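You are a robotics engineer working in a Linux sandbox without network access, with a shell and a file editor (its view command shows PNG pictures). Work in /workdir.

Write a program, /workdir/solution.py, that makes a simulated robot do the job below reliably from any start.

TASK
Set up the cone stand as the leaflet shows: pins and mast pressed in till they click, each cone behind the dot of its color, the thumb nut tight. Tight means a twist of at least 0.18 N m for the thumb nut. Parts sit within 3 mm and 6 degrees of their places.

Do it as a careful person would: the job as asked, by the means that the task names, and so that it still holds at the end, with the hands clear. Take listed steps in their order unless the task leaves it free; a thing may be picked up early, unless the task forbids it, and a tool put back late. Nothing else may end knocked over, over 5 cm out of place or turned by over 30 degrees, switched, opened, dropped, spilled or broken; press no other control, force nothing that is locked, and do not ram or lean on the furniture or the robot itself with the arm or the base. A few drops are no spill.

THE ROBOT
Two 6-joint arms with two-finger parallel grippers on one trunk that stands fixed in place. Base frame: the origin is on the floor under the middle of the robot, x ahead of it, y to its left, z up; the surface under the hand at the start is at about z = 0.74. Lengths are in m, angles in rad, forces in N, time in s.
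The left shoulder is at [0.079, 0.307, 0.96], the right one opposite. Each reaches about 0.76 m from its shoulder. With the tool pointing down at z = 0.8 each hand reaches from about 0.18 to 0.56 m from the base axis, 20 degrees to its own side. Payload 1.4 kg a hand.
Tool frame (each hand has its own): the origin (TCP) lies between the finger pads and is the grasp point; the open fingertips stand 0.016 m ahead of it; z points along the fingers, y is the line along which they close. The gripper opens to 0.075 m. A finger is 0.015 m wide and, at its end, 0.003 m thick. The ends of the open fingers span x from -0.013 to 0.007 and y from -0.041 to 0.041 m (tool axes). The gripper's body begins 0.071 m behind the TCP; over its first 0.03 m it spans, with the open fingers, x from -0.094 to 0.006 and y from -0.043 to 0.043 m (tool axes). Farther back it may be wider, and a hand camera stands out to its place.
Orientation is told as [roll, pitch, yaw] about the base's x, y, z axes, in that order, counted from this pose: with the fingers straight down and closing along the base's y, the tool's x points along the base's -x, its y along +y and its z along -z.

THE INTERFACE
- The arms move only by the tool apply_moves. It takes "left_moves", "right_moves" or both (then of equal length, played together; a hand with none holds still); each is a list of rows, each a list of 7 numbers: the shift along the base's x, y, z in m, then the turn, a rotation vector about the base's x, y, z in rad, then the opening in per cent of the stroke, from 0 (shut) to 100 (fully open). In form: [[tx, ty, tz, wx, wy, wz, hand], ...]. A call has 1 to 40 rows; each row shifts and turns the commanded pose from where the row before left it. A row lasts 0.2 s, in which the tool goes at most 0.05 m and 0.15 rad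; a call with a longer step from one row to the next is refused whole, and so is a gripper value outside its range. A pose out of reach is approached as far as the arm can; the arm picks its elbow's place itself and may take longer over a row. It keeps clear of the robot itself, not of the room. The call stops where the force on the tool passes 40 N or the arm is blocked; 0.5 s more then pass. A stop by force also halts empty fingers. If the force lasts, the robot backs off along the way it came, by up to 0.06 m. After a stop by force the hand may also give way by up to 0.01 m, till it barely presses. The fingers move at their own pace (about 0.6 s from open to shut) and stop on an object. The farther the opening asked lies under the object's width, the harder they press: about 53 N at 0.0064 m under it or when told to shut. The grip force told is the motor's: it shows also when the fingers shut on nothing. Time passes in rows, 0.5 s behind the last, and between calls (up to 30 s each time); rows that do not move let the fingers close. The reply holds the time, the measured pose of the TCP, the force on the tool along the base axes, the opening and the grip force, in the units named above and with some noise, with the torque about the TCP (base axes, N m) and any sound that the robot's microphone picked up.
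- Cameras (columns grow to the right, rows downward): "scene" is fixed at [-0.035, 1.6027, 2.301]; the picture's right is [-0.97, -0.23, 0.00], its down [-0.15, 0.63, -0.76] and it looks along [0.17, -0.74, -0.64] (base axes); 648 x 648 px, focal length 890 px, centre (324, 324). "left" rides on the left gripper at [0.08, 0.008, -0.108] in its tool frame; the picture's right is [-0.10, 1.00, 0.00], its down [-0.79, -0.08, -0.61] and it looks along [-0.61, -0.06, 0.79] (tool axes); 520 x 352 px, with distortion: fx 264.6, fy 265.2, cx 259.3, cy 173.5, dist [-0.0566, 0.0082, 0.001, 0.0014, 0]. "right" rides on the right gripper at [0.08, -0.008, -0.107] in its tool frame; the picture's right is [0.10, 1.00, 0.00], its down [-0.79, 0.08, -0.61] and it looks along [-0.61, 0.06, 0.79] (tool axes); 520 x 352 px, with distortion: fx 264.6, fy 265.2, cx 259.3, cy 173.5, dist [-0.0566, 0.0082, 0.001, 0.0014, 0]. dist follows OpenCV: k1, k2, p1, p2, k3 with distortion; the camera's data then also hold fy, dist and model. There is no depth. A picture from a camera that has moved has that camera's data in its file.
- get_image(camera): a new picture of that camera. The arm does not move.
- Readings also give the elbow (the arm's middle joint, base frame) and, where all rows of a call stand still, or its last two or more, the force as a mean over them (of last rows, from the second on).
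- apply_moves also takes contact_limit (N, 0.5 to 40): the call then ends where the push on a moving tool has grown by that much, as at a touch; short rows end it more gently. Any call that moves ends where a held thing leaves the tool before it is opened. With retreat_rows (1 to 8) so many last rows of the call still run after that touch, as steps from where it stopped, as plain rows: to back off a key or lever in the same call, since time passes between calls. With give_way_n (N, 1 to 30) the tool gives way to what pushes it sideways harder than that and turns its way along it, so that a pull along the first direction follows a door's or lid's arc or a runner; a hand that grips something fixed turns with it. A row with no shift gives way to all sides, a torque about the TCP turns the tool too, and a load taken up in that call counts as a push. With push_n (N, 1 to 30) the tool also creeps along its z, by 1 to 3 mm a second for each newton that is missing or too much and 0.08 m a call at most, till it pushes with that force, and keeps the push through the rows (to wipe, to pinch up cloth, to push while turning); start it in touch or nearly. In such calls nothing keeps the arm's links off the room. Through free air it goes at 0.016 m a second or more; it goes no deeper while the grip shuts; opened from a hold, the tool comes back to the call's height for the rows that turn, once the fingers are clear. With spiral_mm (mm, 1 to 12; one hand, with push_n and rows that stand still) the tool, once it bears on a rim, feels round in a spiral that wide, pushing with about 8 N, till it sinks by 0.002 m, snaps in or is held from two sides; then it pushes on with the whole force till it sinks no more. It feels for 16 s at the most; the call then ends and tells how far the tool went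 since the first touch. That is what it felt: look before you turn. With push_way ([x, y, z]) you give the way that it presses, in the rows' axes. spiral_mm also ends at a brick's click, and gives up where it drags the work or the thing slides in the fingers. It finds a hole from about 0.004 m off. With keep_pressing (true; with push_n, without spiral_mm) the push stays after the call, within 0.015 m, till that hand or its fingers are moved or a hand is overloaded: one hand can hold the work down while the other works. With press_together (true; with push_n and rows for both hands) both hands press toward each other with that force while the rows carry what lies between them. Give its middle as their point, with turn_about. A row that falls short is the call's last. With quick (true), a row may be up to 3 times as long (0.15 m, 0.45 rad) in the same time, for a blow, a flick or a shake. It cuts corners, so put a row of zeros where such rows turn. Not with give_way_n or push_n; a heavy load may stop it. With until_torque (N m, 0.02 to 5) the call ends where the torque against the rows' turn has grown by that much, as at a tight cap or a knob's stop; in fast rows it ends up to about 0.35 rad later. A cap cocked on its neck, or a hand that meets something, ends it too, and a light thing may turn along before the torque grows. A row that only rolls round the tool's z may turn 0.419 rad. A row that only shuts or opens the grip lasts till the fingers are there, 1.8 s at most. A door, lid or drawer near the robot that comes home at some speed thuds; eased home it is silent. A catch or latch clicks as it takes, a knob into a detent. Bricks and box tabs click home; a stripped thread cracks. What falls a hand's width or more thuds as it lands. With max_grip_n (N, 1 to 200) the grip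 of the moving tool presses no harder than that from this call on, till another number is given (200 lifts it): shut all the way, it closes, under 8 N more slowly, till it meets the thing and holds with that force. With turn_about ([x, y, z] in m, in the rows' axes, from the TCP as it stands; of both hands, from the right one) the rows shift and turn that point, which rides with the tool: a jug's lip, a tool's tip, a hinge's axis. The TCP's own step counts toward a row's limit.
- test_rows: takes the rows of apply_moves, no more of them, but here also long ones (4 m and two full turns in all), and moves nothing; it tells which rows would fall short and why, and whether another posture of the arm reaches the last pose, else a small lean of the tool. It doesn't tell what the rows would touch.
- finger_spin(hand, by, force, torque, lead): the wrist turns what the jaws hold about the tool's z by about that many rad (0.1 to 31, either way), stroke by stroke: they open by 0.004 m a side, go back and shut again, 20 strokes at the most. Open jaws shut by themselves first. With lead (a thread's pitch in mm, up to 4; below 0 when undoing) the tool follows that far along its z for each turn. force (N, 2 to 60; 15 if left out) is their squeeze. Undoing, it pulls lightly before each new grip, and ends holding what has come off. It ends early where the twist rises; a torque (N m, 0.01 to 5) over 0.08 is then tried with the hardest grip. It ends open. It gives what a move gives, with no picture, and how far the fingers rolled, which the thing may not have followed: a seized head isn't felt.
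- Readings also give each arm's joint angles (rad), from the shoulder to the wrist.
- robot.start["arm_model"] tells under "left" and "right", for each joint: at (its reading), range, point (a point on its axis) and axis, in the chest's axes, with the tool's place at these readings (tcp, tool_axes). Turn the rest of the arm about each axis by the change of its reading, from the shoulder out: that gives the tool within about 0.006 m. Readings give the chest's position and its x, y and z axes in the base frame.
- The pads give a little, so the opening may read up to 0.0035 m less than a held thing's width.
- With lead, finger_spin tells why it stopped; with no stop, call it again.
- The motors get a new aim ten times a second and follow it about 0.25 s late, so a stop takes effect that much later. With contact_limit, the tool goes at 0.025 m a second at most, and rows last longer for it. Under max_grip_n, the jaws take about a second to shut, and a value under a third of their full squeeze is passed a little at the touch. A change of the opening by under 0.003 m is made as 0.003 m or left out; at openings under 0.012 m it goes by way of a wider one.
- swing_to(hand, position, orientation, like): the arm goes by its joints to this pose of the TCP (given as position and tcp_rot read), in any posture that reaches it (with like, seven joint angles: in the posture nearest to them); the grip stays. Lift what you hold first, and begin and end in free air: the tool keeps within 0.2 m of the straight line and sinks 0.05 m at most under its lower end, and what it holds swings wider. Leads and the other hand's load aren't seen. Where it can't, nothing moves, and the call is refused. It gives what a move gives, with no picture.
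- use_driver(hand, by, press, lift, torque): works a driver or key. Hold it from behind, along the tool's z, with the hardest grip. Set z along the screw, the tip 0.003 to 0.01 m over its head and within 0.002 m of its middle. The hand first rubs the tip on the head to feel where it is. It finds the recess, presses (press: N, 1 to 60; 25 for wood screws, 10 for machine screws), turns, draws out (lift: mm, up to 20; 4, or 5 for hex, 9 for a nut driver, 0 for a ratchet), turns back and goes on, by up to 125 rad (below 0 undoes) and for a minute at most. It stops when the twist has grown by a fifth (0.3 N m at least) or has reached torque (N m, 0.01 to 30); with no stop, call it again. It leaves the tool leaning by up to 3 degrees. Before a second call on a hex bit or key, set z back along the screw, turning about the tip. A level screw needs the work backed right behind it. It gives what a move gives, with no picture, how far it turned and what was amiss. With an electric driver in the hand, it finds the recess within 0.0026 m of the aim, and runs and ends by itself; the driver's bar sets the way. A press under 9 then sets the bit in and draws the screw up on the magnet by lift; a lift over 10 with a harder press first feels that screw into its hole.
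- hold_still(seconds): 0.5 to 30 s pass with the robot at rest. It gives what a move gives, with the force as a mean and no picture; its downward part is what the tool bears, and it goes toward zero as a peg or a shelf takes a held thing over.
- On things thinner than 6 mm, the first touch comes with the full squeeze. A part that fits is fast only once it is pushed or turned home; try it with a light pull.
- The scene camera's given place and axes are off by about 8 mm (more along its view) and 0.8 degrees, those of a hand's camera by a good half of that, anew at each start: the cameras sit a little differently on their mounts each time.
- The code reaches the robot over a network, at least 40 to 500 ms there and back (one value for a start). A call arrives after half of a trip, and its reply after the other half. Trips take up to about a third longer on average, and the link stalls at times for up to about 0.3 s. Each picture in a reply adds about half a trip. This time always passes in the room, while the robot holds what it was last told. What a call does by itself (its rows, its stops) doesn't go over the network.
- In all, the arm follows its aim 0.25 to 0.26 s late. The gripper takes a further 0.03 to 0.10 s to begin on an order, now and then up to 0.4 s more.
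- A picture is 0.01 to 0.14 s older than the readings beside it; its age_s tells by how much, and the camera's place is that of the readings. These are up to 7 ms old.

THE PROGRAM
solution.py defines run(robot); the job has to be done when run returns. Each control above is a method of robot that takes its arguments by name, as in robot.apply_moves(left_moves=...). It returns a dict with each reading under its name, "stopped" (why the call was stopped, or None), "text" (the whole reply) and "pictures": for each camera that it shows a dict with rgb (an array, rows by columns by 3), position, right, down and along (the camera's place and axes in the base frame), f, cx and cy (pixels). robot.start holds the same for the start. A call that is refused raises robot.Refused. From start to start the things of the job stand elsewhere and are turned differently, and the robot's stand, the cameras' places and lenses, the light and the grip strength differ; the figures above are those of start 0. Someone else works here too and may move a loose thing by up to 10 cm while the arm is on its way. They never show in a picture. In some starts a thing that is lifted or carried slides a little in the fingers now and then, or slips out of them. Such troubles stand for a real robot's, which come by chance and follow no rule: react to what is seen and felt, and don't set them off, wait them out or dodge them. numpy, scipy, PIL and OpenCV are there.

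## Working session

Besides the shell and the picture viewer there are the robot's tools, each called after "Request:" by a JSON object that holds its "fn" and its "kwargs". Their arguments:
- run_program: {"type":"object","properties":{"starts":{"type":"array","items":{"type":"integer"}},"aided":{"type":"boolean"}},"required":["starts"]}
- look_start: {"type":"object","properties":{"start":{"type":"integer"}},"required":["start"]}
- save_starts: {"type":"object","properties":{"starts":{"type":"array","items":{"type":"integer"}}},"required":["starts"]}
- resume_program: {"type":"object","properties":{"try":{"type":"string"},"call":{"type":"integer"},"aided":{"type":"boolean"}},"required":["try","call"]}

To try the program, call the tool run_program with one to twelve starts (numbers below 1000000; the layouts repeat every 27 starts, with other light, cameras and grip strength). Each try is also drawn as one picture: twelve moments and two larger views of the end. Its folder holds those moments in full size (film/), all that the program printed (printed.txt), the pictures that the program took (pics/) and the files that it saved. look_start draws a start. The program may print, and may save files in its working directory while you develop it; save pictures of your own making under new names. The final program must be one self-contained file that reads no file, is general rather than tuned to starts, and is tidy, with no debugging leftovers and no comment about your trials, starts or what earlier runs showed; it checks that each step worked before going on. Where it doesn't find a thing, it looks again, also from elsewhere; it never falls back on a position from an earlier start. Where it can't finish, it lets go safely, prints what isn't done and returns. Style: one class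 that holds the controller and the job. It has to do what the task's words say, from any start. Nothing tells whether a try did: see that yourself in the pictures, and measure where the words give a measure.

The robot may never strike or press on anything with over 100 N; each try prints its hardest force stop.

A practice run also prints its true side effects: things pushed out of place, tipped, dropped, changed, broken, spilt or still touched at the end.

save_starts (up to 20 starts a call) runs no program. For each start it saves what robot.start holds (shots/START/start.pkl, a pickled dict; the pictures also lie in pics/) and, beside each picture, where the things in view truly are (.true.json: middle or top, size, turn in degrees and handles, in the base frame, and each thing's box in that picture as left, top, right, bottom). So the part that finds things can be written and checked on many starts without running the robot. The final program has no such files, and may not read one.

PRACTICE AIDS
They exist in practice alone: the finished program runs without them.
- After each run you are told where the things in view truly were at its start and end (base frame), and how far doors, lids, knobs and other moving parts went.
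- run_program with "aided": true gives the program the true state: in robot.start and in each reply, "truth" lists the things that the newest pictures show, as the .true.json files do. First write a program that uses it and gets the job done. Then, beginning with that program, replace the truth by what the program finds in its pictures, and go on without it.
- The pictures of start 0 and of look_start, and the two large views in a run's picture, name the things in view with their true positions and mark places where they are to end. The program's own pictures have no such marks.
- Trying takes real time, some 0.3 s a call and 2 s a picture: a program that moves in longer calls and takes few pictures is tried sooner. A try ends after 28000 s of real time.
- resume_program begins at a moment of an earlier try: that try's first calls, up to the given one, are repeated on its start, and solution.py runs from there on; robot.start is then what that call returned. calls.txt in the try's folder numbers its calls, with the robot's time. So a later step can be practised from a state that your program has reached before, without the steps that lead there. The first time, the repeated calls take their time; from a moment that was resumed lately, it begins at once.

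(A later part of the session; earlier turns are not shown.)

```bash
cd /workdir && cat fin.py && cat dev.py && cat x8.py && cat ed.py && cat sm.py && cat lg.sh && ls runs | tail -30
```

```text
import glob,re
t=''.join(open(f).read() for f in sorted(glob.glob('src/[a-z]_*.py')))
t=re.sub(r'    def note\(self, \*words\):\n        pass\n\n','',t)
t=re.sub(r'^ *self\.note\(.*\n','',t,flags=re.M)
assert 'note(' not in t
compile(t,'s','exec');open('solution.py','w').write(t);print(t.count('\n'),'lines, longest',max(map(len,t.split('\n'))))

import pickle, time, traceback, os, sys
np.set_printoptions(precision=1, suppress=True, linewidth=250)
RESUME = {}; STOP = None; LIMIT = 2800; MAX_TROUBLES = 10
class Logged:
    def __init__(s, robot): s.r = robot; s.start = robot.start; s.Refused = robot.Refused; s.n = 0; s.first = 0; s.truth = robot.start.get('truth'); s.t = 0; s.calls = []; s.out = open('log.txt', 'w', buffering=1)
    def say(s, *a): print(f'[{s.n} t{s.t:.0f}]', *a, file=s.out)
    def __getattr__(s, name):
        def call(**k):
            s.n += 1
            if s.t > LIMIT: raise Stop
            r = getattr(s.r, name)(**k)
            if r.get('truth'): s.truth = r['truth']
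            s.t = r.get('time_s', s.t)
            extra = [l for l in r['text'].split('\n') if l and not l.startswith(('time_s', 'left_', 'right_', 'chest', 'stops so far')) and 'joints allow' not in l]
            if extra and name != 'get_image': s.say('   >>', ' | '.join(extra)[:300])
            s.calls.append((s.n, name, {a: b for a, b in r.items() if a.startswith(('left_', 'right_', 'time'))}))
            return r
        return call
def show(f): return 'None' if f is None else f'{place_of(f)*1000} yaw {heading(f)/DEG:.1f} tilt {tilt_of(f)/DEG:.1f}'
KINDS = {'spool pin': 'pin', 'square mast': 'mast', 'cone holder': 'holder', 'thread guide bar': 'bar', 'thumb nut': 'nut'}
class Stop(BaseException): pass
class Dev(ConeStand):
    def __init__(s, robot):
        s.shots = []; s.jpegs = []; s.tag = ''; s.resumed = False; s.troubles = []; s.count = 0; s.bt = None
        if len(robot.start.get('pictures', ())) == 3: super().__init__(Logged(robot))
        else:
            s.robot = Logged(robot); t = round(robot.start['time_s'], 1)
            path = min(RESUME, key=lambda p: abs(s.load(p)['time'] - t)); s.__dict__.update(s.load(path)); s.robot.n = s.robot.first = s.calls; s.resumed = True
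    def load(s, path):
        class U(pickle.Unpickler):
            def find_class(u, m, n): return Part if n == 'Part' else super().find_class(m, n)
        return U(open(path, 'rb')).load()
    def note(s, *a): s.robot.say(*a)
    def state_copy(s): return [dict(kind=p.kind, colour=p.colour, frame=p.frame, seat=p.seat, parent=p.parent and s.parts.index(p.parent), hand=p.hand and p.hand.name, grip=p.grip, hold=p.hold, doubt=p.doubt, done=p.done, place=next((k for k, q in enumerate(s.places) if q is p.place), None)) for p in s.parts]
    def look(s, hand):
        shot = super().look(hand); o = s.other(hand)
        s.shots.append(dict(n=s.robot.n, file=s.robot.n + 1 - s.robot.first, tag=sys._getframe(1).f_code.co_name + ' ' + s.tag, hand=hand.name, q=hand.q, opening=hand.opening, state=s.state.copy(), mount=hand.mount, mounts=[h.mount for h in s.hands], camera=shot.camera,
            tool=s.tool(hand), other=s.tool(o), oq=o.q, oo=o.opening, f=shot.focal, c=shot.centre, lens=shot.lens, truth=s.robot.truth, parts=s.state_copy(), cream=hand.cream))
        s.jpegs.append(cv2.imencode('.jpg', shot.rgb[..., ::-1], [cv2.IMWRITE_JPEG_QUALITY, 96, cv2.IMWRITE_JPEG_SAMPLING_FACTOR, cv2.IMWRITE_JPEG_SAMPLING_FACTOR_444])[1])
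        b = [t for t in s.robot.truth or () if 'stand base' in t['name']]
        if b: s.bt = shift(*b[0]['centre'][:2], TABLE) @ spin((b[0]['yaw'] + 90) * DEG)
        return shot
    def error(s, part):
        if not s.robot.truth or s.bt is None or part.frame is None: return ''
        mid = carry(s.bt @ inverse(s.base.frame) @ part.frame, UP * SHAPES[part.kind][-1][-1] * MM / 2)
        c = [t for t in s.robot.truth if ('cone' if t['name'].endswith('thread cone') else KINDS.get(t['name'])) == part.kind]
        if not c: return ''
        t = min(c, key=lambda t: norm(mid - t['centre']))
        return f"ERR {(mid - t['centre']) * 1000} tilt {tilt_of(part.frame)/DEG:.1f}/{t['tilt']}"
    def survey(s):
        if s.resumed: return
        s.tag = 'survey'; super().survey(); s.note('base', show(s.base.frame), s.colours)
        for p in s.parts: s.note(' ', p.kind, p.colour or '', show(p.frame))
    def persist(s, step, *a):
        s.count += 1; s.checkpoint(f'{s.count:02d}_' + (s.unfitted()[0].kind if s.unfitted() else 'end'))
        if STOP and STOP(s, a): raise Stop
        def logged(*a):
            try: return step(*a)
            except Exception as e:
                s.note('TROUBLE', repr(e), [f'{f.name}:{f.lineno}' for f in traceback.extract_tb(e.__traceback__)][1:]); s.troubles.append(e)
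                if len(s.troubles) >= MAX_TROUBLES: raise Stop
                raise
        return super().persist(logged, *a)
    def recover(s):
        s.note('recover'); s.tag = 'recover'
        try: super().recover()
        except Exception as e:
            s.note('TROUBLE', repr(e), [f'{f.name}:{f.lineno}' for f in traceback.extract_tb(e.__traceback__)][1:]); raise
    def grasp(s, plan):
        s.tag = plan.part.kind; w = plan.way
        s.note('GRASP', plan.part.kind, plan.part.colour or '', plan.hand.name, f'az {w.azimuth/DEG:.0f} lean {w.lean/DEG:.0f} follow {w.follow} roll {w.roll/DEG:.0f} past {w.past*1000:.0f} ease {plan.ease:.2f}', show(plan.part.frame))
        g = super().grasp(plan); s.note(f'  shut {plan.hand.opening*1000:.1f}'); return g
    def fit_resting(s, part, shots, reach):
        fit = super().fit_resting(part, shots, reach)
        if s.tag != 'survey' and sys._getframe(1).f_code.co_name != 'confirm':
            s.note('  fit', sys._getframe(2).f_code.co_name, part.kind, fit and f'{fit.share:.2f} d {(place_of(fit.frame) - place_of(part.frame)) * 1000} z {fit.frame[2,3]*1000:.1f} tilt {tilt_of(fit.frame)/DEG:.1f}')
        return fit
    def deliver(s, part, place):
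        s.note('DELIVER', part.kind, place.parent and place.parent.kind, show(place_frame(place))); s.place = place; super().deliver(part, place)
    def scrub(s, part, goal, force):
        super().scrub(part, goal, force); f = s.tool(part.hand) @ part.grip
        s.note(f'  press scrub {force:.1f} at', (place_of(f) - place_of(place_frame(s.place))) * 1000, 'rot', gap(goal @ part.grip, f)[3:] / DEG)
    def measure(s, part, place=None, lookouts=(), most=1):
        super().measure(part, place, lookouts, most)
        if place: s.note('    at', gap(place_frame(s.place), part.frame)[:3] * 1000, s.error(part))
    def press(s, part, goal, forces, wiggle=0.0, quick=False):
        hand = part.hand
        try: return super().press(part, goal, forces, wiggle, quick)
        finally:
            f = s.tool(hand) @ part.grip; g = gap(goal @ part.grip, f)
            s.note(f'  press {max(forces):.0f} w{wiggle:.1f} aim {((goal @ part.grip)[2,3] - place_frame(s.place)[2,3])*1000:.1f} at', (place_of(f) - place_of(place_frame(s.place))) * 1000, 'rot', g[3:] / DEG, 'F', hand.force)
    def lookouts(s, part, place, seated):
        o = super().lookouts(part, place, seated); w = s.other(part.hand)
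        s.note('  lookouts', [(place_of(t @ w.mount) - carry(place_frame(place), UP * place.entry)) * 1000 for t in o[0]], round(o[1], 2)); return o
    def confirm(s, part, hand):
        super().confirm(part, hand); s.note('  placed', part.done, s.error(part))
    def refit(s, part):
        s.note('REFIT', part.kind); s.place = part.place; super().refit(part)
    def softness(s, *a):
        v = super().softness(*a)
        if sys._getframe(1).f_code.co_name == 'press_home': s.note(f'  softness {v*1000:.1f}')
        return v
    def pull_base(s, goal):
        s.note('PULL', show(s.base.frame), '->', show(goal)); super().pull_base(goal); s.note('  base', show(s.base.frame))
    def checkpoint(s, name):
        s.calls = s.robot.n; s.time = s.robot.t
        d = {k: v for k, v in s.__dict__.items() if k not in ('robot', 'shots', 'resumed', 'jpegs')}; samples = [h.sample for h in s.hands]
        for h in s.hands: h.sample = Record(camera=h.sample.camera, hidden=h.sample.hidden, focal=h.sample.focal, centre=h.sample.centre, lens=h.sample.lens)
        open(f'cp_{name}.pkl', 'wb').write(dumps(d)); s.note('checkpoint', name, 'call', s.robot.n, f'cpu {time.process_time():.0f}')
    def save(s):
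        pickle.dump(dict(shots=s.shots, calls=s.robot.calls), open('log.pkl', 'wb'))
        for k in range(0, len(s.jpegs), 200): pickle.dump(s.jpegs[k:k + 200], open(f'jpegs{k // 200}.pkl', 'wb'))
import types
sys.modules['partmod'] = types.ModuleType('partmod'); sys.modules['partmod'].Part = Part; Part.__module__ = 'partmod'
dumps = pickle.dumps
def run(robot):
    s = Dev(robot)
    try: s.run()
    except Stop: pass
    except Exception as e: print('CRASH', repr(e)); s.note('CRASH', traceback.format_exc())
    finally: s.save()

# recovery experiment: one cone, the mast and the bar are let go early on their way
LIMIT = 4200; MAX_TROUBLES = 18
class Dropper(Dev):
    def apply(s, hand, rows, aims, **o):
        part = hand.load
        if part and s.pending.get(part.kind, 0) and sys._getframe(3).f_code.co_name == 'travel' and sys._getframe(4).f_code.co_name == 'deliver':
            s.pending[part.kind] -= 1
            if not s.pending[part.kind]:
                k = int(min(len(rows), s.rng.integers(2, 9))); s.note('DROP', part.kind, k, len(rows))
                super().apply(hand, rows[:k - 1] + [rows[k - 1][:6] + [100.0]], aims[:k + 1], **o)
                super().apply(hand, [[0.0] * 7] * 3, [hand.aim]); return 'dropped'
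        return super().apply(hand, rows, aims, **o)
    def find_lost(s):
        lost = s.lost(); super().find_lost()
        if s.places:
            for p in lost: s.note('FOUND', p.kind, show(p.frame), p.parent and p.parent.kind, s.error(p))
def run(robot):
    s = Dropper(robot); s.rng = np.random.default_rng(int(robot.start['pictures']['left']['rgb'][::50, ::50].sum()))
    s.pending = {'cone': int(s.rng.integers(1, 5)), 'mast': int(s.rng.random() < 0.6), 'bar': 1, 'nut': int(s.rng.random() < 0.3), 'holder': int(s.rng.integers(1, 5)) * int(s.rng.random() < 0.3), 'pin': int(s.rng.integers(1, 5)) * int(s.rng.random() < 0.25)}
    s.note('pending', s.pending)
    try: s.run()
    except Stop: pass
    except Exception as e: print('CRASH', repr(e)); s.note('CRASH', traceback.format_exc())
    finally: s.save()
import re
def sub(path, old, new):
    t=open(path).read(); assert t.count(old)==1, (t.count(old), old[:60]); open(path,'w').write(t.replace(old,new))
def method(path, name, new):
    """replace a def (method or function) up to the next def/comment at the same indentation"""
    t=open(path).read(); m=re.search(r'^( *)(@staticmethod\n *)?def '+name+r'\(', t, re.M); ind=m.group(1)
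    e=re.compile(r'\n\n+(?= {0,%d}\S)'%len(ind)).search(t, m.end()); end=e.start() if e else len(t.rstrip('\n'))
    if not new: end=e.end()
    open(path,'w').write(t[:m.start()]+new.strip('\n')+t[end:])
A,B,C,D,E_,F,G=['src/'+n+'.py' for n in 'a_geo b_vis c_parts d_ctl e_see f_plan g_job'.split()]
import sys,re,glob
# one line per delivery: strokes, measures, presses; troubles in full
for run in sorted(sum([glob.glob(f'runs/{a}') for a in sys.argv[1:]],[]),key=lambda r:(r[5:8],int(r.split('start')[1]))):
    print('==',run[5:]);cur=None;out=[]
    def flush():
        global cur
        if cur: out.append(f"{cur['k']}@{cur['n']}:m{cur['m']}p{cur['p']}"+(f"w{cur['w']}" if cur['w'] else '')+cur['e'])
        cur=None
    lastpress=False
    for l in open(run+'/log.txt'):
        m=re.match(r'\[(\d+) t(\d+)\] *(.*)',l)
        if not m: continue
        n,t,x=m.groups()
        if x.startswith('GRASP'): flush();w=x.split();cur=dict(k=w[1][:4]+('L' if 'left' in w else 'R')+w[w.index('lean')+1],n=n,m=0,p=0,w=0,e='')
        elif x.startswith('DELIVER') and not cur: cur=dict(k='+'+x.split()[1][:4],n=n,m=0,p=0,w=0,e='')
        if x.startswith('DELIVER') and 'None' in x: cur['e']+='>ground'
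        if cur and x.startswith('measure'): cur['m']+=1;cur['p']+=lastpress
        if cur and x.startswith('swing'): cur['w']+=1
        if not x.startswith(('wide','fit','>>')): lastpress=x.startswith('press')
        if x.startswith(('TROUBLE','CRASH')) and 'Stop()' not in x: flush();out.append(f"\n   !{n} t{t} "+re.sub(r"RuntimeError|'|; the commanded pose is now the measured one|:\d+",'',x[8:])[:170]+'\n  ')
        if x.startswith('>>') and 'heard' in x and 'snap' not in x: out.append(f'<{n} {x[3:40]}>')
    flush();print('  ',' '.join(out),'end t',t)
lg () 
{ 
    awk -v a=$2 -v b=$3 '{n=substr($1,2)+0} n>=a&&n<=b' runs/$1/log.txt | grep -v -e stroke | cut -c1-${4:-190}
}
033_start13
033_start14
033_start3
033_start5
033_start7
033_start8
034_start135
034_start136
034_start137
034_start138
034_start141
034_start146
034_start148
034_start149
034_start150
034_start154
034_start157
034_start161
035_start162
035_start163
035_start166
035_start167
035_start169
035_start170
035_start171
035_start172
035_start174
035_start178
035_start179
035_start183
```

```bash
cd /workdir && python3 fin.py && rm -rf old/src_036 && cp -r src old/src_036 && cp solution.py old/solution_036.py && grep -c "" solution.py
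```

```text
2475 lines, longest 133
2475
```

Request:
{"fn": "run_program", "kwargs": {"starts": [193,194,196,197,198,199,201,205,206,207,209,210]}}

```text
start 193: the program ran to its end; ended at 1632 s after 786 calls; force stops 0; side effects: none; picture: runs/036_start193/film.png
truly, at the start (base frame, m): cone stand base middle [0.404, 0.061, 0.762], turned -88.0 degrees; cone holder middle [0.225, 0.417, 0.762], turned 111.0 degrees; yellow thread cone middle [0.485, -0.32, 0.791], turned -89.0 degrees; cone holder middle [0.263, 0.011, 0.755], turned -118.0 degrees; green thread cone middle [0.394, -0.165, 0.791], turned 23.0 degrees; cone holder middle [0.21, 0.331, 0.759], turned -92.0 degrees; red thread cone middle [0.385, -0.312, 0.791], turned -89.0 degrees; cone holder middle [0.288, 0.602, 0.755], turned -48.0 degrees; blue thread cone middle [0.476, -0.186, 0.791], turned 6.0 degrees; thread guide bar middle [0.293, -0.321, 0.756], turned 98.0 degrees; spool pin middle [0.386, 0.475, 0.793], turned -90.0 degrees; spool pin middle [0.386, 0.415, 0.793], turned -90.0 degrees; spool pin middle [0.386, 0.355, 0.793], turned -90.0 degrees; spool pin middle [0.386, 0.295, 0.793], turned -90.0 degrees; square mast middle [0.466, 0.415, 0.843], turned -90.0 degrees; thumb nut middle [0.461, 0.315, 0.755], turned -90.0 degrees
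truly, at the end (base frame, m): cone stand base middle [0.404, 0.061, 0.762], turned -88.0 degrees; yellow thread cone middle [0.384, 0.168, 0.807], turned -55.0 degrees; green thread cone middle [0.388, 0.096, 0.807], turned 71.0 degrees; red thread cone middle [0.39, 0.023, 0.807], turned -16.0 degrees; cone holder middle [0.383, 0.168, 0.776], turned -114.0 degrees; blue thread cone middle [0.392, -0.049, 0.807], turned 71.0 degrees; thread guide bar middle [0.447, 0.062, 0.931], turned -88.0 degrees; square mast middle [0.447, 0.062, 0.856], turned -87.0 degrees; thumb nut middle [0.447, 0.062, 0.947], turned -131.0 degrees; cone stand pin parts board middle [0.366, 0.385, 0.759], turned -90.0 degrees; cone stand thread parts board middle [0.399, -0.251, 0.744], turned -89.0 degrees; doll quilt middle [0.591, -0.482, 0.759], its own corners [[0.567, -0.524, 0.741], [0.502, -0.471, 0.741], [0.723, -0.482, 0.741], [0.675, -0.597, 0.741]], 26% lying open
The cone stand is set up.

start 194: the program ran to its end; ended at 1415 s after 819 calls; force stops 1, the hardest at 40 N; side effects: none; picture: runs/036_start194/film.png
truly, at the start (base frame, m): cone stand base middle [0.417, -0.027, 0.762], turned -93.0 degrees; cone holder middle [0.285, 0.28, 0.763], turned 42.0 degrees; yellow thread cone middle [0.436, -0.424, 0.791], turned -92.0 degrees; cone holder middle [0.277, 0.204, 0.763], turned -177.0 degrees; green thread cone middle [0.35, -0.277, 0.791], turned -92.0 degrees; cone holder middle [0.218, 0.396, 0.76], turned -2.0 degrees; red thread cone middle [0.336, -0.411, 0.791], turned -92.0 degrees; cone holder middle [0.63, 0.249, 0.755], turned -13.0 degrees; blue thread cone middle [0.462, -0.247, 0.791], turned -156.0 degrees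; thread guide bar middle [0.238, -0.242, 0.756], turned -91.0 degrees; spool pin middle [0.386, 0.375, 0.793], turned -90.0 degrees; spool pin middle [0.386, 0.315, 0.793], turned -90.0 degrees; spool pin middle [0.386, 0.255, 0.793], turned -90.0 degrees; spool pin middle [0.386, 0.195, 0.793], turned -90.0 degrees; square mast middle [0.466, 0.315, 0.843], turned -90.0 degrees; thumb nut middle [0.451, 0.202, 0.755], turned 149.0 degrees
truly, at the end (base frame, m): cone stand base middle [0.417, -0.027, 0.762], turned -93.0 degrees; cone holder middle [0.403, 0.01, 0.776], turned 2.0 degrees; yellow thread cone middle [0.406, 0.081, 0.807], turned -36.0 degrees; cone holder middle [0.406, 0.082, 0.776], turned -148.0 degrees; green thread cone middle [0.404, 0.01, 0.807], turned 39.0 degrees; red thread cone middle [0.4, -0.062, 0.807], turned -2.0 degrees; cone holder middle [0.395, -0.134, 0.776], turned 25.0 degrees; blue thread cone middle [0.394, -0.135, 0.807], turned 138.0 degrees; cone stand thread parts board middle [0.353, -0.352, 0.744], turned -92.0 degrees; cone stand pin parts board middle [0.366, 0.285, 0.759], turned -90.0 degrees
Trouble: the cone has been moved.
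The cone stand is set up.

start 196: the program ran to its end; ended at 693 s after 358 calls; force stops 0; side effects: none; picture: runs/036_start196/film.png
truly, at the start (base frame, m): cone stand base middle [0.456, -0.13, 0.762], turned -90.0 degrees; cone holder middle [0.325, 0.361, 0.755], turned -109.0 degrees; yellow thread cone middle [0.482, -0.488, 0.791], turned -174.0 degrees; cone holder middle [0.481, 0.42, 0.755], turned 42.0 degrees; green thread cone middle [0.421, -0.363, 0.791], turned -95.0 degrees; cone holder middle [0.303, -0.203, 0.755], turned -109.0 degrees; red thread cone middle [0.4, -0.497, 0.791], turned -95.0 degrees; cone holder middle [0.293, 0.061, 0.763], turned 45.0 degrees; blue thread cone middle [0.514, -0.339, 0.791], turned -38.0 degrees; thread guide bar middle [0.309, -0.442, 0.756], turned 83.0 degrees; spool pin middle [0.436, 0.275, 0.793], turned -90.0 degrees; spool pin middle [0.436, 0.215, 0.793], turned -90.0 degrees; spool pin middle [0.436, 0.155, 0.793], turned -90.0 degrees; spool pin middle [0.436, 0.095, 0.793], turned -90.0 degrees; square mast middle [0.516, 0.215, 0.843], turned -90.0 degrees; thumb nut middle [0.501, 0.124, 0.755], turned -172.0 degrees
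truly, at the end (base frame, m): cone stand base middle [0.365, -0.134, 0.762], turned -89.0 degrees; cone holder middle [0.325, 0.361, 0.755], turned -109.0 degrees; yellow thread cone middle [0.482, -0.488, 0.791], turned -174.0 degrees; cone holder middle [0.481, 0.42, 0.755], turned 42.0 degrees; green thread cone middle [0.421, -0.363, 0.791], turned -95.0 degrees; cone holder middle [0.354, 0.141, 0.763], turned -92.0 degrees; red thread cone middle [0.4, -0.497, 0.791], turned -95.0 degrees; cone holder middle [0.293, 0.061, 0.763], turned 45.0 degrees; blue thread cone middle [0.514, -0.339, 0.791], turned -38.0 degrees; thread guide bar middle [0.309, -0.442, 0.756], turned 83.0 degrees; spool pin middle [0.348, -0.027, 0.79], turned -134.0 degrees; spool pin middle [0.348, -0.098, 0.79], turned -120.0 degrees; spool pin middle [0.349, -0.17, 0.79], turned -133.0 degrees; spool pin middle [0.462, 0.129, 0.754], turned 173.0 degrees; square mast middle [0.516, 0.215, 0.843], turned -90.0 degrees; thumb nut middle [0.506, 0.117, 0.755], turned 176.0 degrees
Trouble: the pin has slid in the fingers.
Trouble: the pin is not where it was.
Trouble: the pin is not where it was.
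Trouble: the pin is not where it was.
Trouble: the pin is not where it was.
Trouble: the pin is not where it was.
Trouble: the pin is not where it was.
Trouble: the pin is not where it was.
Giving up: a step keeps failing.
Not fitted: pin, holder, holder, holder, holder, cone, cone, cone, cone, mast, bar, nut

start 197: the program ran to its end; ended at 1404 s after 777 calls; force stops 1, the hardest at 40 N; side effects: none; picture: runs/036_start197/film.png
truly, at the start (base frame, m): cone stand base middle [0.453, 0.02, 0.762], turned -96.0 degrees; cone holder middle [0.239, 0.456, 0.755], turned -132.0 degrees; yellow thread cone middle [0.55, -0.351, 0.791], turned 128.0 degrees; cone holder middle [0.345, 0.545, 0.755], turned -70.0 degrees; green thread cone middle [0.443, -0.22, 0.791], turned -87.0 degrees; cone holder middle [0.595, 0.254, 0.755], turned -62.0 degrees; red thread cone middle [0.44, -0.355, 0.791], turned -87.0 degrees; cone holder middle [0.329, 0.344, 0.763], turned 109.0 degrees; blue thread cone middle [0.534, -0.183, 0.791], turned -171.0 degrees; thread guide bar middle [0.327, -0.308, 0.756], turned 110.0 degrees; spool pin middle [0.436, 0.425, 0.793], turned -90.0 degrees; spool pin middle [0.436, 0.365, 0.793], turned -90.0 degrees; spool pin middle [0.436, 0.305, 0.793], turned -90.0 degrees; spool pin middle [0.436, 0.245, 0.793], turned -90.0 degrees; square mast middle [0.516, 0.365, 0.843], turned -90.0 degrees; thumb nut middle [0.511, 0.265, 0.755], turned -90.0 degrees
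truly, at the end (base frame, m): cone stand base middle [0.408, 0.024, 0.762], turned -95.0 degrees; cone holder middle [0.39, -0.01, 0.776], turned 75.0 degrees; yellow thread cone middle [0.402, 0.133, 0.807], turned -162.0 degrees; green thread cone middle [0.395, 0.06, 0.807], turned -40.0 degrees; cone holder middle [0.383, -0.083, 0.776], turned -120.0 degrees; red thread cone middle [0.389, -0.011, 0.807], turned -5.0 degrees; cone holder middle [0.402, 0.133, 0.776], turned 72.0 degrees; blue thread cone middle [0.382, -0.083, 0.807], turned 172.0 degrees; thread guide bar middle [0.451, 0.02, 0.931], turned -95.0 degrees; spool pin middle [0.396, 0.061, 0.79], turned -141.0 degrees; spool pin middle [0.383, -0.082, 0.79], turned -142.0 degrees; spool pin middle [0.389, -0.011, 0.79], turned -142.0 degrees; square mast middle [0.451, 0.02, 0.856], turned -95.0 degrees; thumb nut middle [0.451, 0.02, 0.947], turned -141.0 degrees; cone stand pin parts board middle [0.416, 0.335, 0.759], turned -90.0 degrees; cone stand thread parts board middle [0.452, -0.294, 0.744], turned -87.0 degrees
The cone stand is set up.

start 198: the program ran to its end; ended at 1431 s after 840 calls; force stops 0; side effects: none; picture: runs/036_start198/film.png
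truly, at the start (base frame, m): cone stand base middle [0.436, -0.027, 0.762], turned -96.0 degrees; cone holder middle [0.313, 0.496, 0.755], turned 125.0 degrees; yellow thread cone middle [0.529, -0.418, 0.791], turned -71.0 degrees; cone holder middle [0.286, 0.293, 0.763], turned -169.0 degrees; green thread cone middle [0.414, -0.252, 0.791], turned -105.0 degrees; cone holder middle [0.287, 0.088, 0.755], turned -126.0 degrees; red thread cone middle [0.419, -0.404, 0.791], turned -85.0 degrees; cone holder middle [0.686, 0.304, 0.755], turned 139.0 degrees; blue thread cone middle [0.513, -0.285, 0.791], turned -85.0 degrees; thread guide bar middle [0.323, -0.437, 0.756], turned 86.0 degrees; spool pin middle [0.436, 0.375, 0.793], turned -90.0 degrees; spool pin middle [0.436, 0.315, 0.793], turned -90.0 degrees; spool pin middle [0.436, 0.255, 0.793], turned -90.0 degrees; spool pin middle [0.436, 0.195, 0.793], turned -90.0 degrees; square mast middle [0.516, 0.315, 0.843], turned -90.0 degrees; thumb nut middle [0.524, 0.213, 0.755], turned -26.0 degrees
truly, at the end (base frame, m): cone stand base middle [0.407, -0.024, 0.762], turned -96.0 degrees; yellow thread cone middle [0.403, 0.086, 0.807], turned -15.0 degrees; green thread cone middle [0.396, 0.013, 0.807], turned -31.0 degrees; cone holder middle [0.38, -0.13, 0.776], turned 151.0 degrees; red thread cone middle [0.388, -0.059, 0.807], turned -5.0 degrees; blue thread cone middle [0.379, -0.131, 0.807], turned -17.0 degrees; thread guide bar middle [0.45, -0.029, 0.931], turned -93.0 degrees; square mast middle [0.45, -0.029, 0.856], turned -97.0 degrees; thumb nut middle [0.45, -0.029, 0.947], turned -68.0 degrees; cone stand thread parts board middle [0.428, -0.343, 0.744], turned -85.0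 degrees; cone stand pin parts board middle [0.416, 0.285, 0.759], turned -90.0 degrees
Trouble: the hand has strayed from the nut.
The cone stand is set up.

start 199: the program ran to its end; ended at 2014 s after 968 calls; force stops 0; side effects: none; picture: runs/036_start199/film.png
truly, at the start (base frame, m): cone stand base middle [0.414, 0.006, 0.762], turned -89.0 degrees; cone holder middle [0.236, 0.521, 0.755], turned 116.0 degrees; yellow thread cone middle [0.454, -0.372, 0.791], turned -91.0 degrees; cone holder middle [0.23, 0.077, 0.755], turned 36.0 degrees; green thread cone middle [0.348, -0.215, 0.791], turned 114.0 degrees; cone holder middle [0.281, 0.219, 0.763], turned -179.0 degrees; red thread cone middle [0.354, -0.359, 0.791], turned -91.0 degrees; cone holder middle [0.358, 0.541, 0.755], turned 16.0 degrees; blue thread cone middle [0.479, -0.205, 0.791], turned 26.0 degrees; thread guide bar middle [0.234, -0.098, 0.753], turned 106.0 degrees; spool pin middle [0.402, 0.416, 0.793], turned -89.0 degrees; spool pin middle [0.403, 0.356, 0.793], turned -89.0 degrees; spool pin middle [0.404, 0.296, 0.793], turned -89.0 degrees; spool pin middle [0.405, 0.236, 0.793], turned -89.0 degrees; square mast middle [0.483, 0.358, 0.843], turned -89.0 degrees; thumb nut middle [0.48, 0.258, 0.755], turned -89.0 degrees
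truly, at the end (base frame, m): cone stand base middle [0.414, 0.006, 0.762], turned -89.0 degrees; cone holder middle [0.397, 0.041, 0.776], turned 13.0 degrees; yellow thread cone middle [0.396, 0.114, 0.807], turned -38.0 degrees; cone holder middle [0.401, -0.103, 0.776], turned 102.0 degrees; green thread cone middle [0.398, 0.04, 0.807], turned 176.0 degrees; cone holder middle [0.399, -0.03, 0.776], turned 162.0 degrees; red thread cone middle [0.4, -0.03, 0.807], turned -3.0 degrees; cone holder middle [0.395, 0.114, 0.776], turned -57.0 degrees; blue thread cone middle [0.401, -0.104, 0.807], turned 85.0 degrees; thread guide bar middle [0.457, 0.007, 0.931], turned 96.0 degrees; spool pin middle [0.4, -0.103, 0.79], turned -154.0 degrees; spool pin middle [0.399, -0.031, 0.79], turned -134.0 degrees; spool pin middle [0.397, 0.041, 0.79], turned -116.0 degrees; square mast middle [0.457, 0.007, 0.856], turned -178.0 degrees; thumb nut middle [0.457, 0.007, 0.947], turned -134.0 degrees; cone stand pin parts board middle [0.384, 0.326, 0.759], turned -89.0 degrees
The cone stand is set up.

start 201: the program ran to its end; ended at 1610 s after 821 calls; force stops 0; side effects: none; picture: runs/036_start201/film.png
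truly, at the start (base frame, m): cone stand base middle [0.496, 0.02, 0.762], turned -86.0 degrees; cone holder middle [0.518, 0.553, 0.755], turned -132.0 degrees; yellow thread cone middle [0.561, -0.362, 0.791], turned -89.0 degrees; cone holder middle [0.353, 0.477, 0.76], turned 46.0 degrees; green thread cone middle [0.469, -0.218, 0.791], turned -89.0 degrees; cone holder middle [0.35, 0.08, 0.755], turned -163.0 degrees; red thread cone middle [0.461, -0.354, 0.791], turned -89.0 degrees; cone holder middle [0.592, 0.429, 0.763], turned 11.0 degrees; blue thread cone middle [0.575, -0.222, 0.791], turned -92.0 degrees; thread guide bar middle [0.306, -0.376, 0.748], turned -91.0 degrees; spool pin middle [0.495, 0.416, 0.793], turned -89.0 degrees; spool pin middle [0.496, 0.356, 0.793], turned -89.0 degrees; spool pin middle [0.496, 0.296, 0.793], turned -89.0 degrees; spool pin middle [0.497, 0.236, 0.793], turned -89.0 degrees; square mast middle [0.576, 0.357, 0.843], turned -89.0 degrees; thumb nut middle [0.572, 0.257, 0.755], turned -89.0 degrees
truly, at the end (base frame, m): cone stand base middle [0.409, 0.022, 0.762], turned -85.0 degrees; cone holder middle [0.39, 0.056, 0.776], turned 161.0 degrees; yellow thread cone middle [0.386, 0.128, 0.807], turned -37.0 degrees; cone holder middle [0.397, -0.015, 0.776], turned -97.0 degrees; green thread cone middle [0.39, 0.056, 0.807], turned -24.0 degrees; cone holder middle [0.385, 0.128, 0.776], turned -140.0 degrees; red thread cone middle [0.397, -0.016, 0.807], turned -3.0 degrees; cone holder middle [0.402, -0.088, 0.776], turned 49.0 degrees; blue thread cone middle [0.403, -0.088, 0.807], turned -23.0 degrees; thread guide bar middle [0.452, 0.025, 0.931], turned 98.0 degrees; square mast middle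 [0.452, 0.025, 0.856], turned -175.0 degrees; thumb nut middle [0.452, 0.025, 0.947], turned -131.0 degrees; cone stand pin parts board middle [0.476, 0.326, 0.759], turned -89.0 degrees; cone stand thread parts board middle [0.475, -0.293, 0.744], turned -89.0 degrees
Trouble: the holder has been moved.
The cone stand is set up.

start 205: the program ran to its end; ended at 1340 s after 765 calls; force stops 1, the hardest at 40 N; side effects: none; picture: runs/036_start205/film.png
truly, at the start (base frame, m): cone stand base middle [0.43, 0.013, 0.762], turned -90.0 degrees; cone holder middle [0.563, 0.183, 0.759], turned -174.0 degrees; yellow thread cone middle [0.514, -0.371, 0.791], turned -94.0 degrees; cone holder middle [0.358, 0.518, 0.755], turned -176.0 degrees; green thread cone middle [0.435, -0.22, 0.791], turned -94.0 degrees; cone holder middle [0.234, 0.082, 0.755], turned 148.0 degrees; red thread cone middle [0.415, -0.354, 0.791], turned -94.0 degrees; cone holder middle [0.62, 0.405, 0.755], turned -5.0 degrees; blue thread cone middle [0.523, -0.267, 0.791], turned 31.0 degrees; thread guide bar middle [0.261, -0.172, 0.748], turned -91.0 degrees; spool pin middle [0.436, 0.425, 0.793], turned -90.0 degrees; spool pin middle [0.436, 0.365, 0.793], turned -90.0 degrees; spool pin middle [0.436, 0.305, 0.793], turned -90.0 degrees; spool pin middle [0.436, 0.245, 0.793], turned -90.0 degrees; square mast middle [0.516, 0.365, 0.843], turned -90.0 degrees; thumb nut middle [0.511, 0.265, 0.755], turned -90.0 degrees
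truly, at the end (base frame, m): cone stand base middle [0.43, 0.013, 0.762], turned -90.0 degrees; cone holder middle [0.415, -0.095, 0.776], turned 140.0 degrees; yellow thread cone middle [0.415, 0.121, 0.807], turned -33.0 degrees; cone holder middle [0.414, 0.121, 0.776], turned 112.0 degrees; green thread cone middle [0.415, 0.048, 0.807], turned -38.0 degrees; cone holder middle [0.415, -0.023, 0.776], turned -149.0 degrees; red thread cone middle [0.416, -0.023, 0.807], turned -3.0 degrees; cone holder middle [0.414, 0.049, 0.776], turned -51.0 degrees; blue thread cone middle [0.415, -0.096, 0.807], turned 103.0 degrees; thread guide bar middle [0.473, 0.013, 0.931], turned -91.0 degrees; square mast middle [0.473, 0.013, 0.856], turned -90.0 degrees; thumb nut middle [0.473, 0.013, 0.947], turned -127.0 degrees; cone stand pin parts board middle [0.416, 0.335, 0.759], turned -90.0 degrees; cone stand thread parts board middle [0.434, -0.295, 0.744], turned -94.0 degrees
Trouble: the cone has been moved.
The cone stand is set up.

start 206: the program ran to its end; ended at 1552 s after 870 calls; force stops 0; side effects: none; picture: runs/036_start206/film.png
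truly, at the start (base frame, m): cone stand base middle [0.488, -0.086, 0.762], turned -93.0 degrees; cone holder middle [0.348, 0.031, 0.755], turned 130.0 degrees; yellow thread cone middle [0.533, -0.433, 0.791], turned -61.0 degrees; cone holder middle [0.306, 0.195, 0.755], turned 64.0 degrees; green thread cone middle [0.442, -0.297, 0.791], turned 48.0 degrees; cone holder middle [0.416, 0.256, 0.763], turned 76.0 degrees; red thread cone middle [0.439, -0.453, 0.791], turned -90.0 degrees; cone holder middle [0.54, 0.389, 0.76], turned -175.0 degrees; blue thread cone middle [0.537, -0.32, 0.791], turned -79.0 degrees; thread guide bar middle [0.339, -0.229, 0.754], turned 82.0 degrees; spool pin middle [0.505, 0.327, 0.793], turned -91.0 degrees; spool pin middle [0.503, 0.267, 0.793], turned -91.0 degrees; spool pin middle [0.502, 0.207, 0.793], turned -91.0 degrees; spool pin middle [0.501, 0.147, 0.793], turned -91.0 degrees; square mast middle [0.583, 0.266, 0.843], turned -91.0 degrees; thumb nut middle [0.577, 0.166, 0.755], turned -91.0 degrees
truly, at the end (base frame, m): cone stand base middle [0.391, -0.088, 0.762], turned -94.0 degrees; cone holder middle [0.384, 0.02, 0.776], turned 107.0 degrees; yellow thread cone middle [0.384, 0.02, 0.807], turned -6.0 degrees; green thread cone middle [0.378, -0.052, 0.807], turned 119.0 degrees; cone holder middle [0.378, -0.051, 0.776], turned 22.0 degrees; red thread cone middle [0.372, -0.123, 0.807], turned -4.0 degrees; blue thread cone middle [0.366, -0.196, 0.807], turned -10.0 degrees; thread guide bar middle [0.434, -0.092, 0.931], turned 88.0 degrees; square mast middle [0.434, -0.092, 0.856], turned -95.0 degrees; thumb nut middle [0.434, -0.092, 0.947], turned -124.0 degrees; cone stand thread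 parts board middle [0.455, -0.393, 0.744], turned -90.0 degrees; cone stand pin parts board middle [0.483, 0.238, 0.759], turned -91.0 degrees
The cone stand is set up.

start 207: the program ran to its end; ended at 1539 s after 815 calls; force stops 0; side effects: none; picture: runs/036_start207/film.png
truly, at the start (base frame, m): cone stand base middle [0.5, 0.027, 0.762], turned -90.0 degrees; cone holder middle [0.407, 0.518, 0.755], turned -3.0 degrees; yellow thread cone middle [0.558, -0.357, 0.791], turned -91.0 degrees; cone holder middle [0.348, 0.277, 0.763], turned 85.0 degrees; green thread cone middle [0.47, -0.211, 0.791], turned -91.0 degrees; cone holder middle [0.359, -0.045, 0.755], turned 179.0 degrees; red thread cone middle [0.458, -0.345, 0.791], turned -91.0 degrees; cone holder middle [0.575, 0.507, 0.755], turned 131.0 degrees; blue thread cone middle [0.55, -0.252, 0.791], turned -92.0 degrees; thread guide bar middle [0.388, -0.213, 0.756], turned -90.0 degrees; spool pin middle [0.48, 0.422, 0.793], turned -90.0 degrees; spool pin middle [0.48, 0.362, 0.793], turned -90.0 degrees; spool pin middle [0.48, 0.302, 0.793], turned -90.0 degrees; spool pin middle [0.48, 0.242, 0.793], turned -90.0 degrees; square mast middle [0.56, 0.362, 0.843], turned -90.0 degrees; thumb nut middle [0.555, 0.262, 0.755], turned -90.0 degrees
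truly, at the end (base frame, m): cone stand base middle [0.413, 0.031, 0.762], turned -89.0 degrees; yellow thread cone middle [0.395, 0.139, 0.807], turned -31.0 degrees; cone holder middle [0.394, 0.139, 0.776], turned 24.0 degrees; green thread cone middle [0.397, 0.066, 0.807], turned -46.0 degrees; red thread cone middle [0.398, -0.006, 0.807], turned -18.0 degrees; blue thread cone middle [0.4, -0.078, 0.807], turned -18.0 degrees; thread guide bar middle [0.456, 0.032, 0.931], turned -89.0 degrees; square mast middle [0.456, 0.032, 0.856], turned -179.0 degrees; thumb nut middle [0.456, 0.032, 0.947], turned -140.0 degrees; cone stand pin parts board middle [0.46, 0.332, 0.759], turned -90.0 degrees; cone stand thread parts board middle [0.474, -0.286, 0.744], turned -91.0 degrees
The cone stand is set up.

start 209: the program ran to its end; ended at 1571 s after 837 calls; force stops 0; side effects: none; picture: runs/036_start209/film.png
truly, at the start (base frame, m): cone stand base middle [0.56, -0.027, 0.762], turned -90.0 degrees; cone holder middle [0.358, 0.296, 0.759], turned -176.0 degrees; yellow thread cone middle [0.615, -0.42, 0.791], turned -94.0 degrees; cone holder middle [0.43, 0.487, 0.755], turned -83.0 degrees; green thread cone middle [0.525, -0.232, 0.791], turned 24.0 degrees; cone holder middle [0.461, 0.18, 0.763], turned 37.0 degrees; red thread cone middle [0.516, -0.403, 0.791], turned -94.0 degrees; cone holder middle [0.38, 0.009, 0.755], turned -8.0 degrees; blue thread cone middle [0.626, -0.27, 0.791], turned -140.0 degrees; thread guide bar middle [0.448, -0.394, 0.756], turned 86.0 degrees; spool pin middle [0.536, 0.375, 0.793], turned -90.0 degrees; spool pin middle [0.536, 0.315, 0.793], turned -90.0 degrees;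 spool pin middle [0.536, 0.255, 0.793], turned -90.0 degrees; spool pin middle [0.536, 0.195, 0.793], turned -90.0 degrees; square mast middle [0.616, 0.315, 0.843], turned -90.0 degrees; thumb nut middle [0.602, 0.195, 0.755], turned 42.0 degrees
truly, at the end (base frame, m): cone stand base middle [0.411, -0.03, 0.762], turned -92.0 degrees; cone holder middle [0.397, 0.007, 0.776], turned 107.0 degrees; yellow thread cone middle [0.401, 0.079, 0.807], turned -34.0 degrees; cone holder middle [0.399, 0.079, 0.776], turned -146.0 degrees; green thread cone middle [0.398, 0.006, 0.807], turned 82.0 degrees; red thread cone middle [0.395, -0.066, 0.807], turned -8.0 degrees; blue thread cone middle [0.392, -0.137, 0.807], turned -81.0 degrees; thread guide bar middle [0.454, -0.031, 0.931], turned -91.0 degrees; square mast middle [0.454, -0.031, 0.856], turned 176.0 degrees; thumb nut middle [0.454, -0.031, 0.947], turned 5.0 degrees; cone stand thread parts board middle [0.535, -0.344, 0.744], turned -94.0 degrees; cone stand pin parts board middle [0.516, 0.285, 0.759], turned -90.0 degrees
The cone stand is set up.

start 210: the program ran to its end; ended at 1595 s after 830 calls; force stops 0; side effects: none; picture: runs/036_start210/film.png
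truly, at the start (base frame, m): cone stand base middle [0.502, 0.076, 0.762], turned -85.0 degrees; cone holder middle [0.34, 0.176, 0.755], turned -177.0 degrees; yellow thread cone middle [0.557, -0.328, 0.791], turned -93.0 degrees; cone holder middle [0.601, 0.607, 0.755], turned 99.0 degrees; green thread cone middle [0.474, -0.179, 0.791], turned -93.0 degrees; cone holder middle [0.367, -0.023, 0.755], turned -102.0 degrees; red thread cone middle [0.458, -0.313, 0.791], turned -93.0 degrees; cone holder middle [0.598, 0.507, 0.763], turned 43.0 degrees; blue thread cone middle [0.575, -0.147, 0.791], turned -39.0 degrees; thread guide bar middle [0.416, -0.237, 0.756], turned -179.0 degrees; spool pin middle [0.486, 0.475, 0.793], turned -90.0 degrees; spool pin middle [0.486, 0.415, 0.793], turned -90.0 degrees; spool pin middle [0.486, 0.355, 0.793], turned -90.0 degrees; spool pin middle [0.486, 0.295, 0.793], turned -90.0 degrees; square mast middle [0.566, 0.415, 0.843], turned -90.0 degrees; thumb nut middle [0.561, 0.315, 0.755], turned -90.0 degrees
truly, at the end (base frame, m): cone stand base middle [0.41, 0.078, 0.762], turned -85.0 degrees; cone holder middle [0.404, -0.031, 0.776], turned -121.0 degrees; yellow thread cone middle [0.385, 0.183, 0.807], turned -55.0 degrees; green thread cone middle [0.391, 0.113, 0.807], turned -45.0 degrees; red thread cone middle [0.399, 0.04, 0.807], turned -18.0 degrees; blue thread cone middle [0.404, -0.032, 0.807], turned 17.0 degrees; thread guide bar middle [0.453, 0.082, 0.931], turned -84.0 degrees; square mast middle [0.453, 0.082, 0.856], turned -174.0 degrees; thumb nut middle [0.453, 0.082, 0.947], turned -127.0 degrees; cone stand pin parts board middle [0.466, 0.385, 0.759], turned -90.0 degrees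; cone stand thread parts board middle [0.476, -0.254, 0.744], turned -93.0 degrees
The cone stand is set up.
```

```bash
cd /workdir; ls runs/036_start196 runs/036_start196/pics | head -150 | tr '\n' ' '; echo; sed -n 1,400p runs/036_start196/calls.txt | awk 'NR>=150' | cut -c1-110 | head -120
```

```text
runs/036_start196: calls.txt film film.png pics printed.txt solution.py  runs/036_start196/pics: 000_left.json 000_left.png 000_right.json 000_right.png 000_scene.json 000_scene.png 006_left.json 006_left.png 008_left.json 008_left.png 011_left.json 011_left.png 014_left.json 014_left.png 016_left.json 016_left.png 019_left.json 019_left.png 021_left.json 021_left.png 023_left.json 023_left.png 026_left.json 026_left.png 029_left.json 029_left.png 031_left.json 031_left.png 034_left.json 034_left.png 038_right.json 038_right.png 040_right.json 040_right.png 043_right.json 043_right.png 045_right.json 045_right.png 048_right.json 048_right.png 050_right.json 050_right.png 053_right.json 053_right.png 055_right.json 055_right.png 058_right.json 058_right.png 060_right.json 060_right.png 063_right.json 063_right.png 065_right.json 065_right.png 068_right.json 068_right.png 070_right.json 070_right.png 073_right.json 073_right.png 077_left.json 077_left.png 079_left.json 079_left.png 082_left.json 082_left.png 087_right.json 087_right.png 089_right.json 089_right.png 092_right.json 092_right.png 095_right.json 095_right.png 098_right.json 098_right.png 100_right.json 100_right.png 105_right.json 105_right.png 109_right.json 109_right.png 111_right.json 111_right.png 113_right.json 113_right.png 131_right.json 131_right.png 137_left.json 137_left.png 139_left.json 139_left.png 141_left.json 141_left.png 146_left.json 146_left.png 150_right.json 150_right.png 151_left.json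 151_left.png 155_right.json 155_right.png 156_left.json 156_left.png 162_right.json 162_right.png 163_left.json 163_left.png 165_right.json 165_right.png 166_left.json 166_left.png 171_right.json 171_right.png 172_left.json 172_left.png 179_left.json 179_left.png 180_right.json 180_right.png 184_left.json 184_left.png 187_left.json 187_left.png 189_left.json 189_left.png 194_left.json 194_left.png 198_right.json 198_right.png 199_left.json 199_left.png 201_right.json 201_right.png 202_left.json 202_left.png 207_right.json 207_right.png 208_left.json 208_left.png 214_right.json 
150 271.9 s get_image
151 278.9 s apply_moves
152 280.8 s apply_moves
153 285.7 s apply_moves
154 285.9 s get_image
155 287.8 s apply_moves
156 288.0 s get_image
157 289.8 s apply_moves
158 289.9 s get_image
159 291.3 s apply_moves
160 292.7 s apply_moves
161 293.8 s apply_moves
162 295.1 s apply_moves
163 295.2 s get_image
164 305.4 s apply_moves
165 310.4 s apply_moves
166 310.5 s get_image
167 310.8 s get_image
168 315.1 s apply_moves
169 315.2 s get_image
170 315.5 s get_image
171 319.4 s apply_moves
172 321.5 s apply_moves
173 323.6 s apply_moves
174 323.7 s get_image
175 324.0 s get_image
176 327.2 s apply_moves
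177 328.5 s apply_moves
178 330.4 s apply_moves
179 332.2 s apply_moves
180 336.1 s apply_moves
181 336.3 s get_image
182 336.5 s get_image
183 340.1 s apply_moves
184 342.6 s apply_moves
185 343.5 s apply_moves
186 344.5 s apply_moves
187 346.2 s apply_moves
188 346.4 s get_image
189 346.6 s get_image
190 352.4 s apply_moves
191 353.9 s apply_moves
192 358.5 s apply_moves
193 358.7 s get_image
194 360.6 s apply_moves
195 360.8 s get_image
196 362.5 s apply_moves
197 362.7 s get_image
198 364.4 s apply_moves
199 365.5 s apply_moves
200 366.7 s apply_moves
201 366.9 s get_image
202 375.1 s apply_moves
203 380.1 s apply_moves
204 380.3 s get_image
205 380.5 s get_image
206 384.8 s apply_moves
207 386.9 s apply_moves
208 387.0 s get_image
209 387.3 s get_image
210 391.7 s apply_moves
211 393.7 s apply_moves
212 395.6 s apply_moves
213 395.8 s get_image
214 396.0 s get_image
215 399.1 s apply_moves
216 400.3 s apply_moves
217 402.2 s apply_moves
218 404.1 s apply_moves
219 408.0 s apply_moves
220 408.1 s get_image
221 408.4 s get_image
222 412.4 s apply_moves
223 413.3 s apply_moves
224 414.3 s apply_moves
225 416.0 s apply_moves
226 416.2 s get_image
227 416.4 s get_image
228 422.5 s apply_moves
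229 423.7 s apply_moves
230 425.2 s apply_moves
231 427.7 s apply_moves
232 427.9 s get_image
233 429.8 s apply_moves
234 429.9 s get_image
235 431.7 s apply_moves
236 431.9 s get_image
237 433.2 s apply_moves
238 434.2 s apply_moves
239 435.9 s apply_moves
240 437.0 s apply_moves
241 438.0 s apply_moves
242 439.7 s apply_moves
243 440.8 s apply_moves
244 440.9 s get_image
245 443.3 s apply_moves
246 444.1 s apply_moves
247 445.2 s apply_moves
248 446.9 s apply_moves
249 447.9 s apply_moves
250 448.8 s apply_moves
251 449.9 s apply_moves
252 450.9 s apply_moves
253 456.3 s apply_moves
254 457.4 s apply_moves
255 460.9 s apply_moves
256 461.1 s get_image
257 465.5 s apply_moves
258 466.5 s apply_moves
259 471.9 s apply_moves
260 472.0 s get_image
261 473.3 s apply_moves
262 474.2 s apply_moves
263 475.3 s apply_moves
264 476.3 s apply_moves
265 481.7 s apply_moves
266 482.8 s apply_moves
267 486.3 s apply_moves
268 486.4 s get_image
269 490.1 s apply_moves
```

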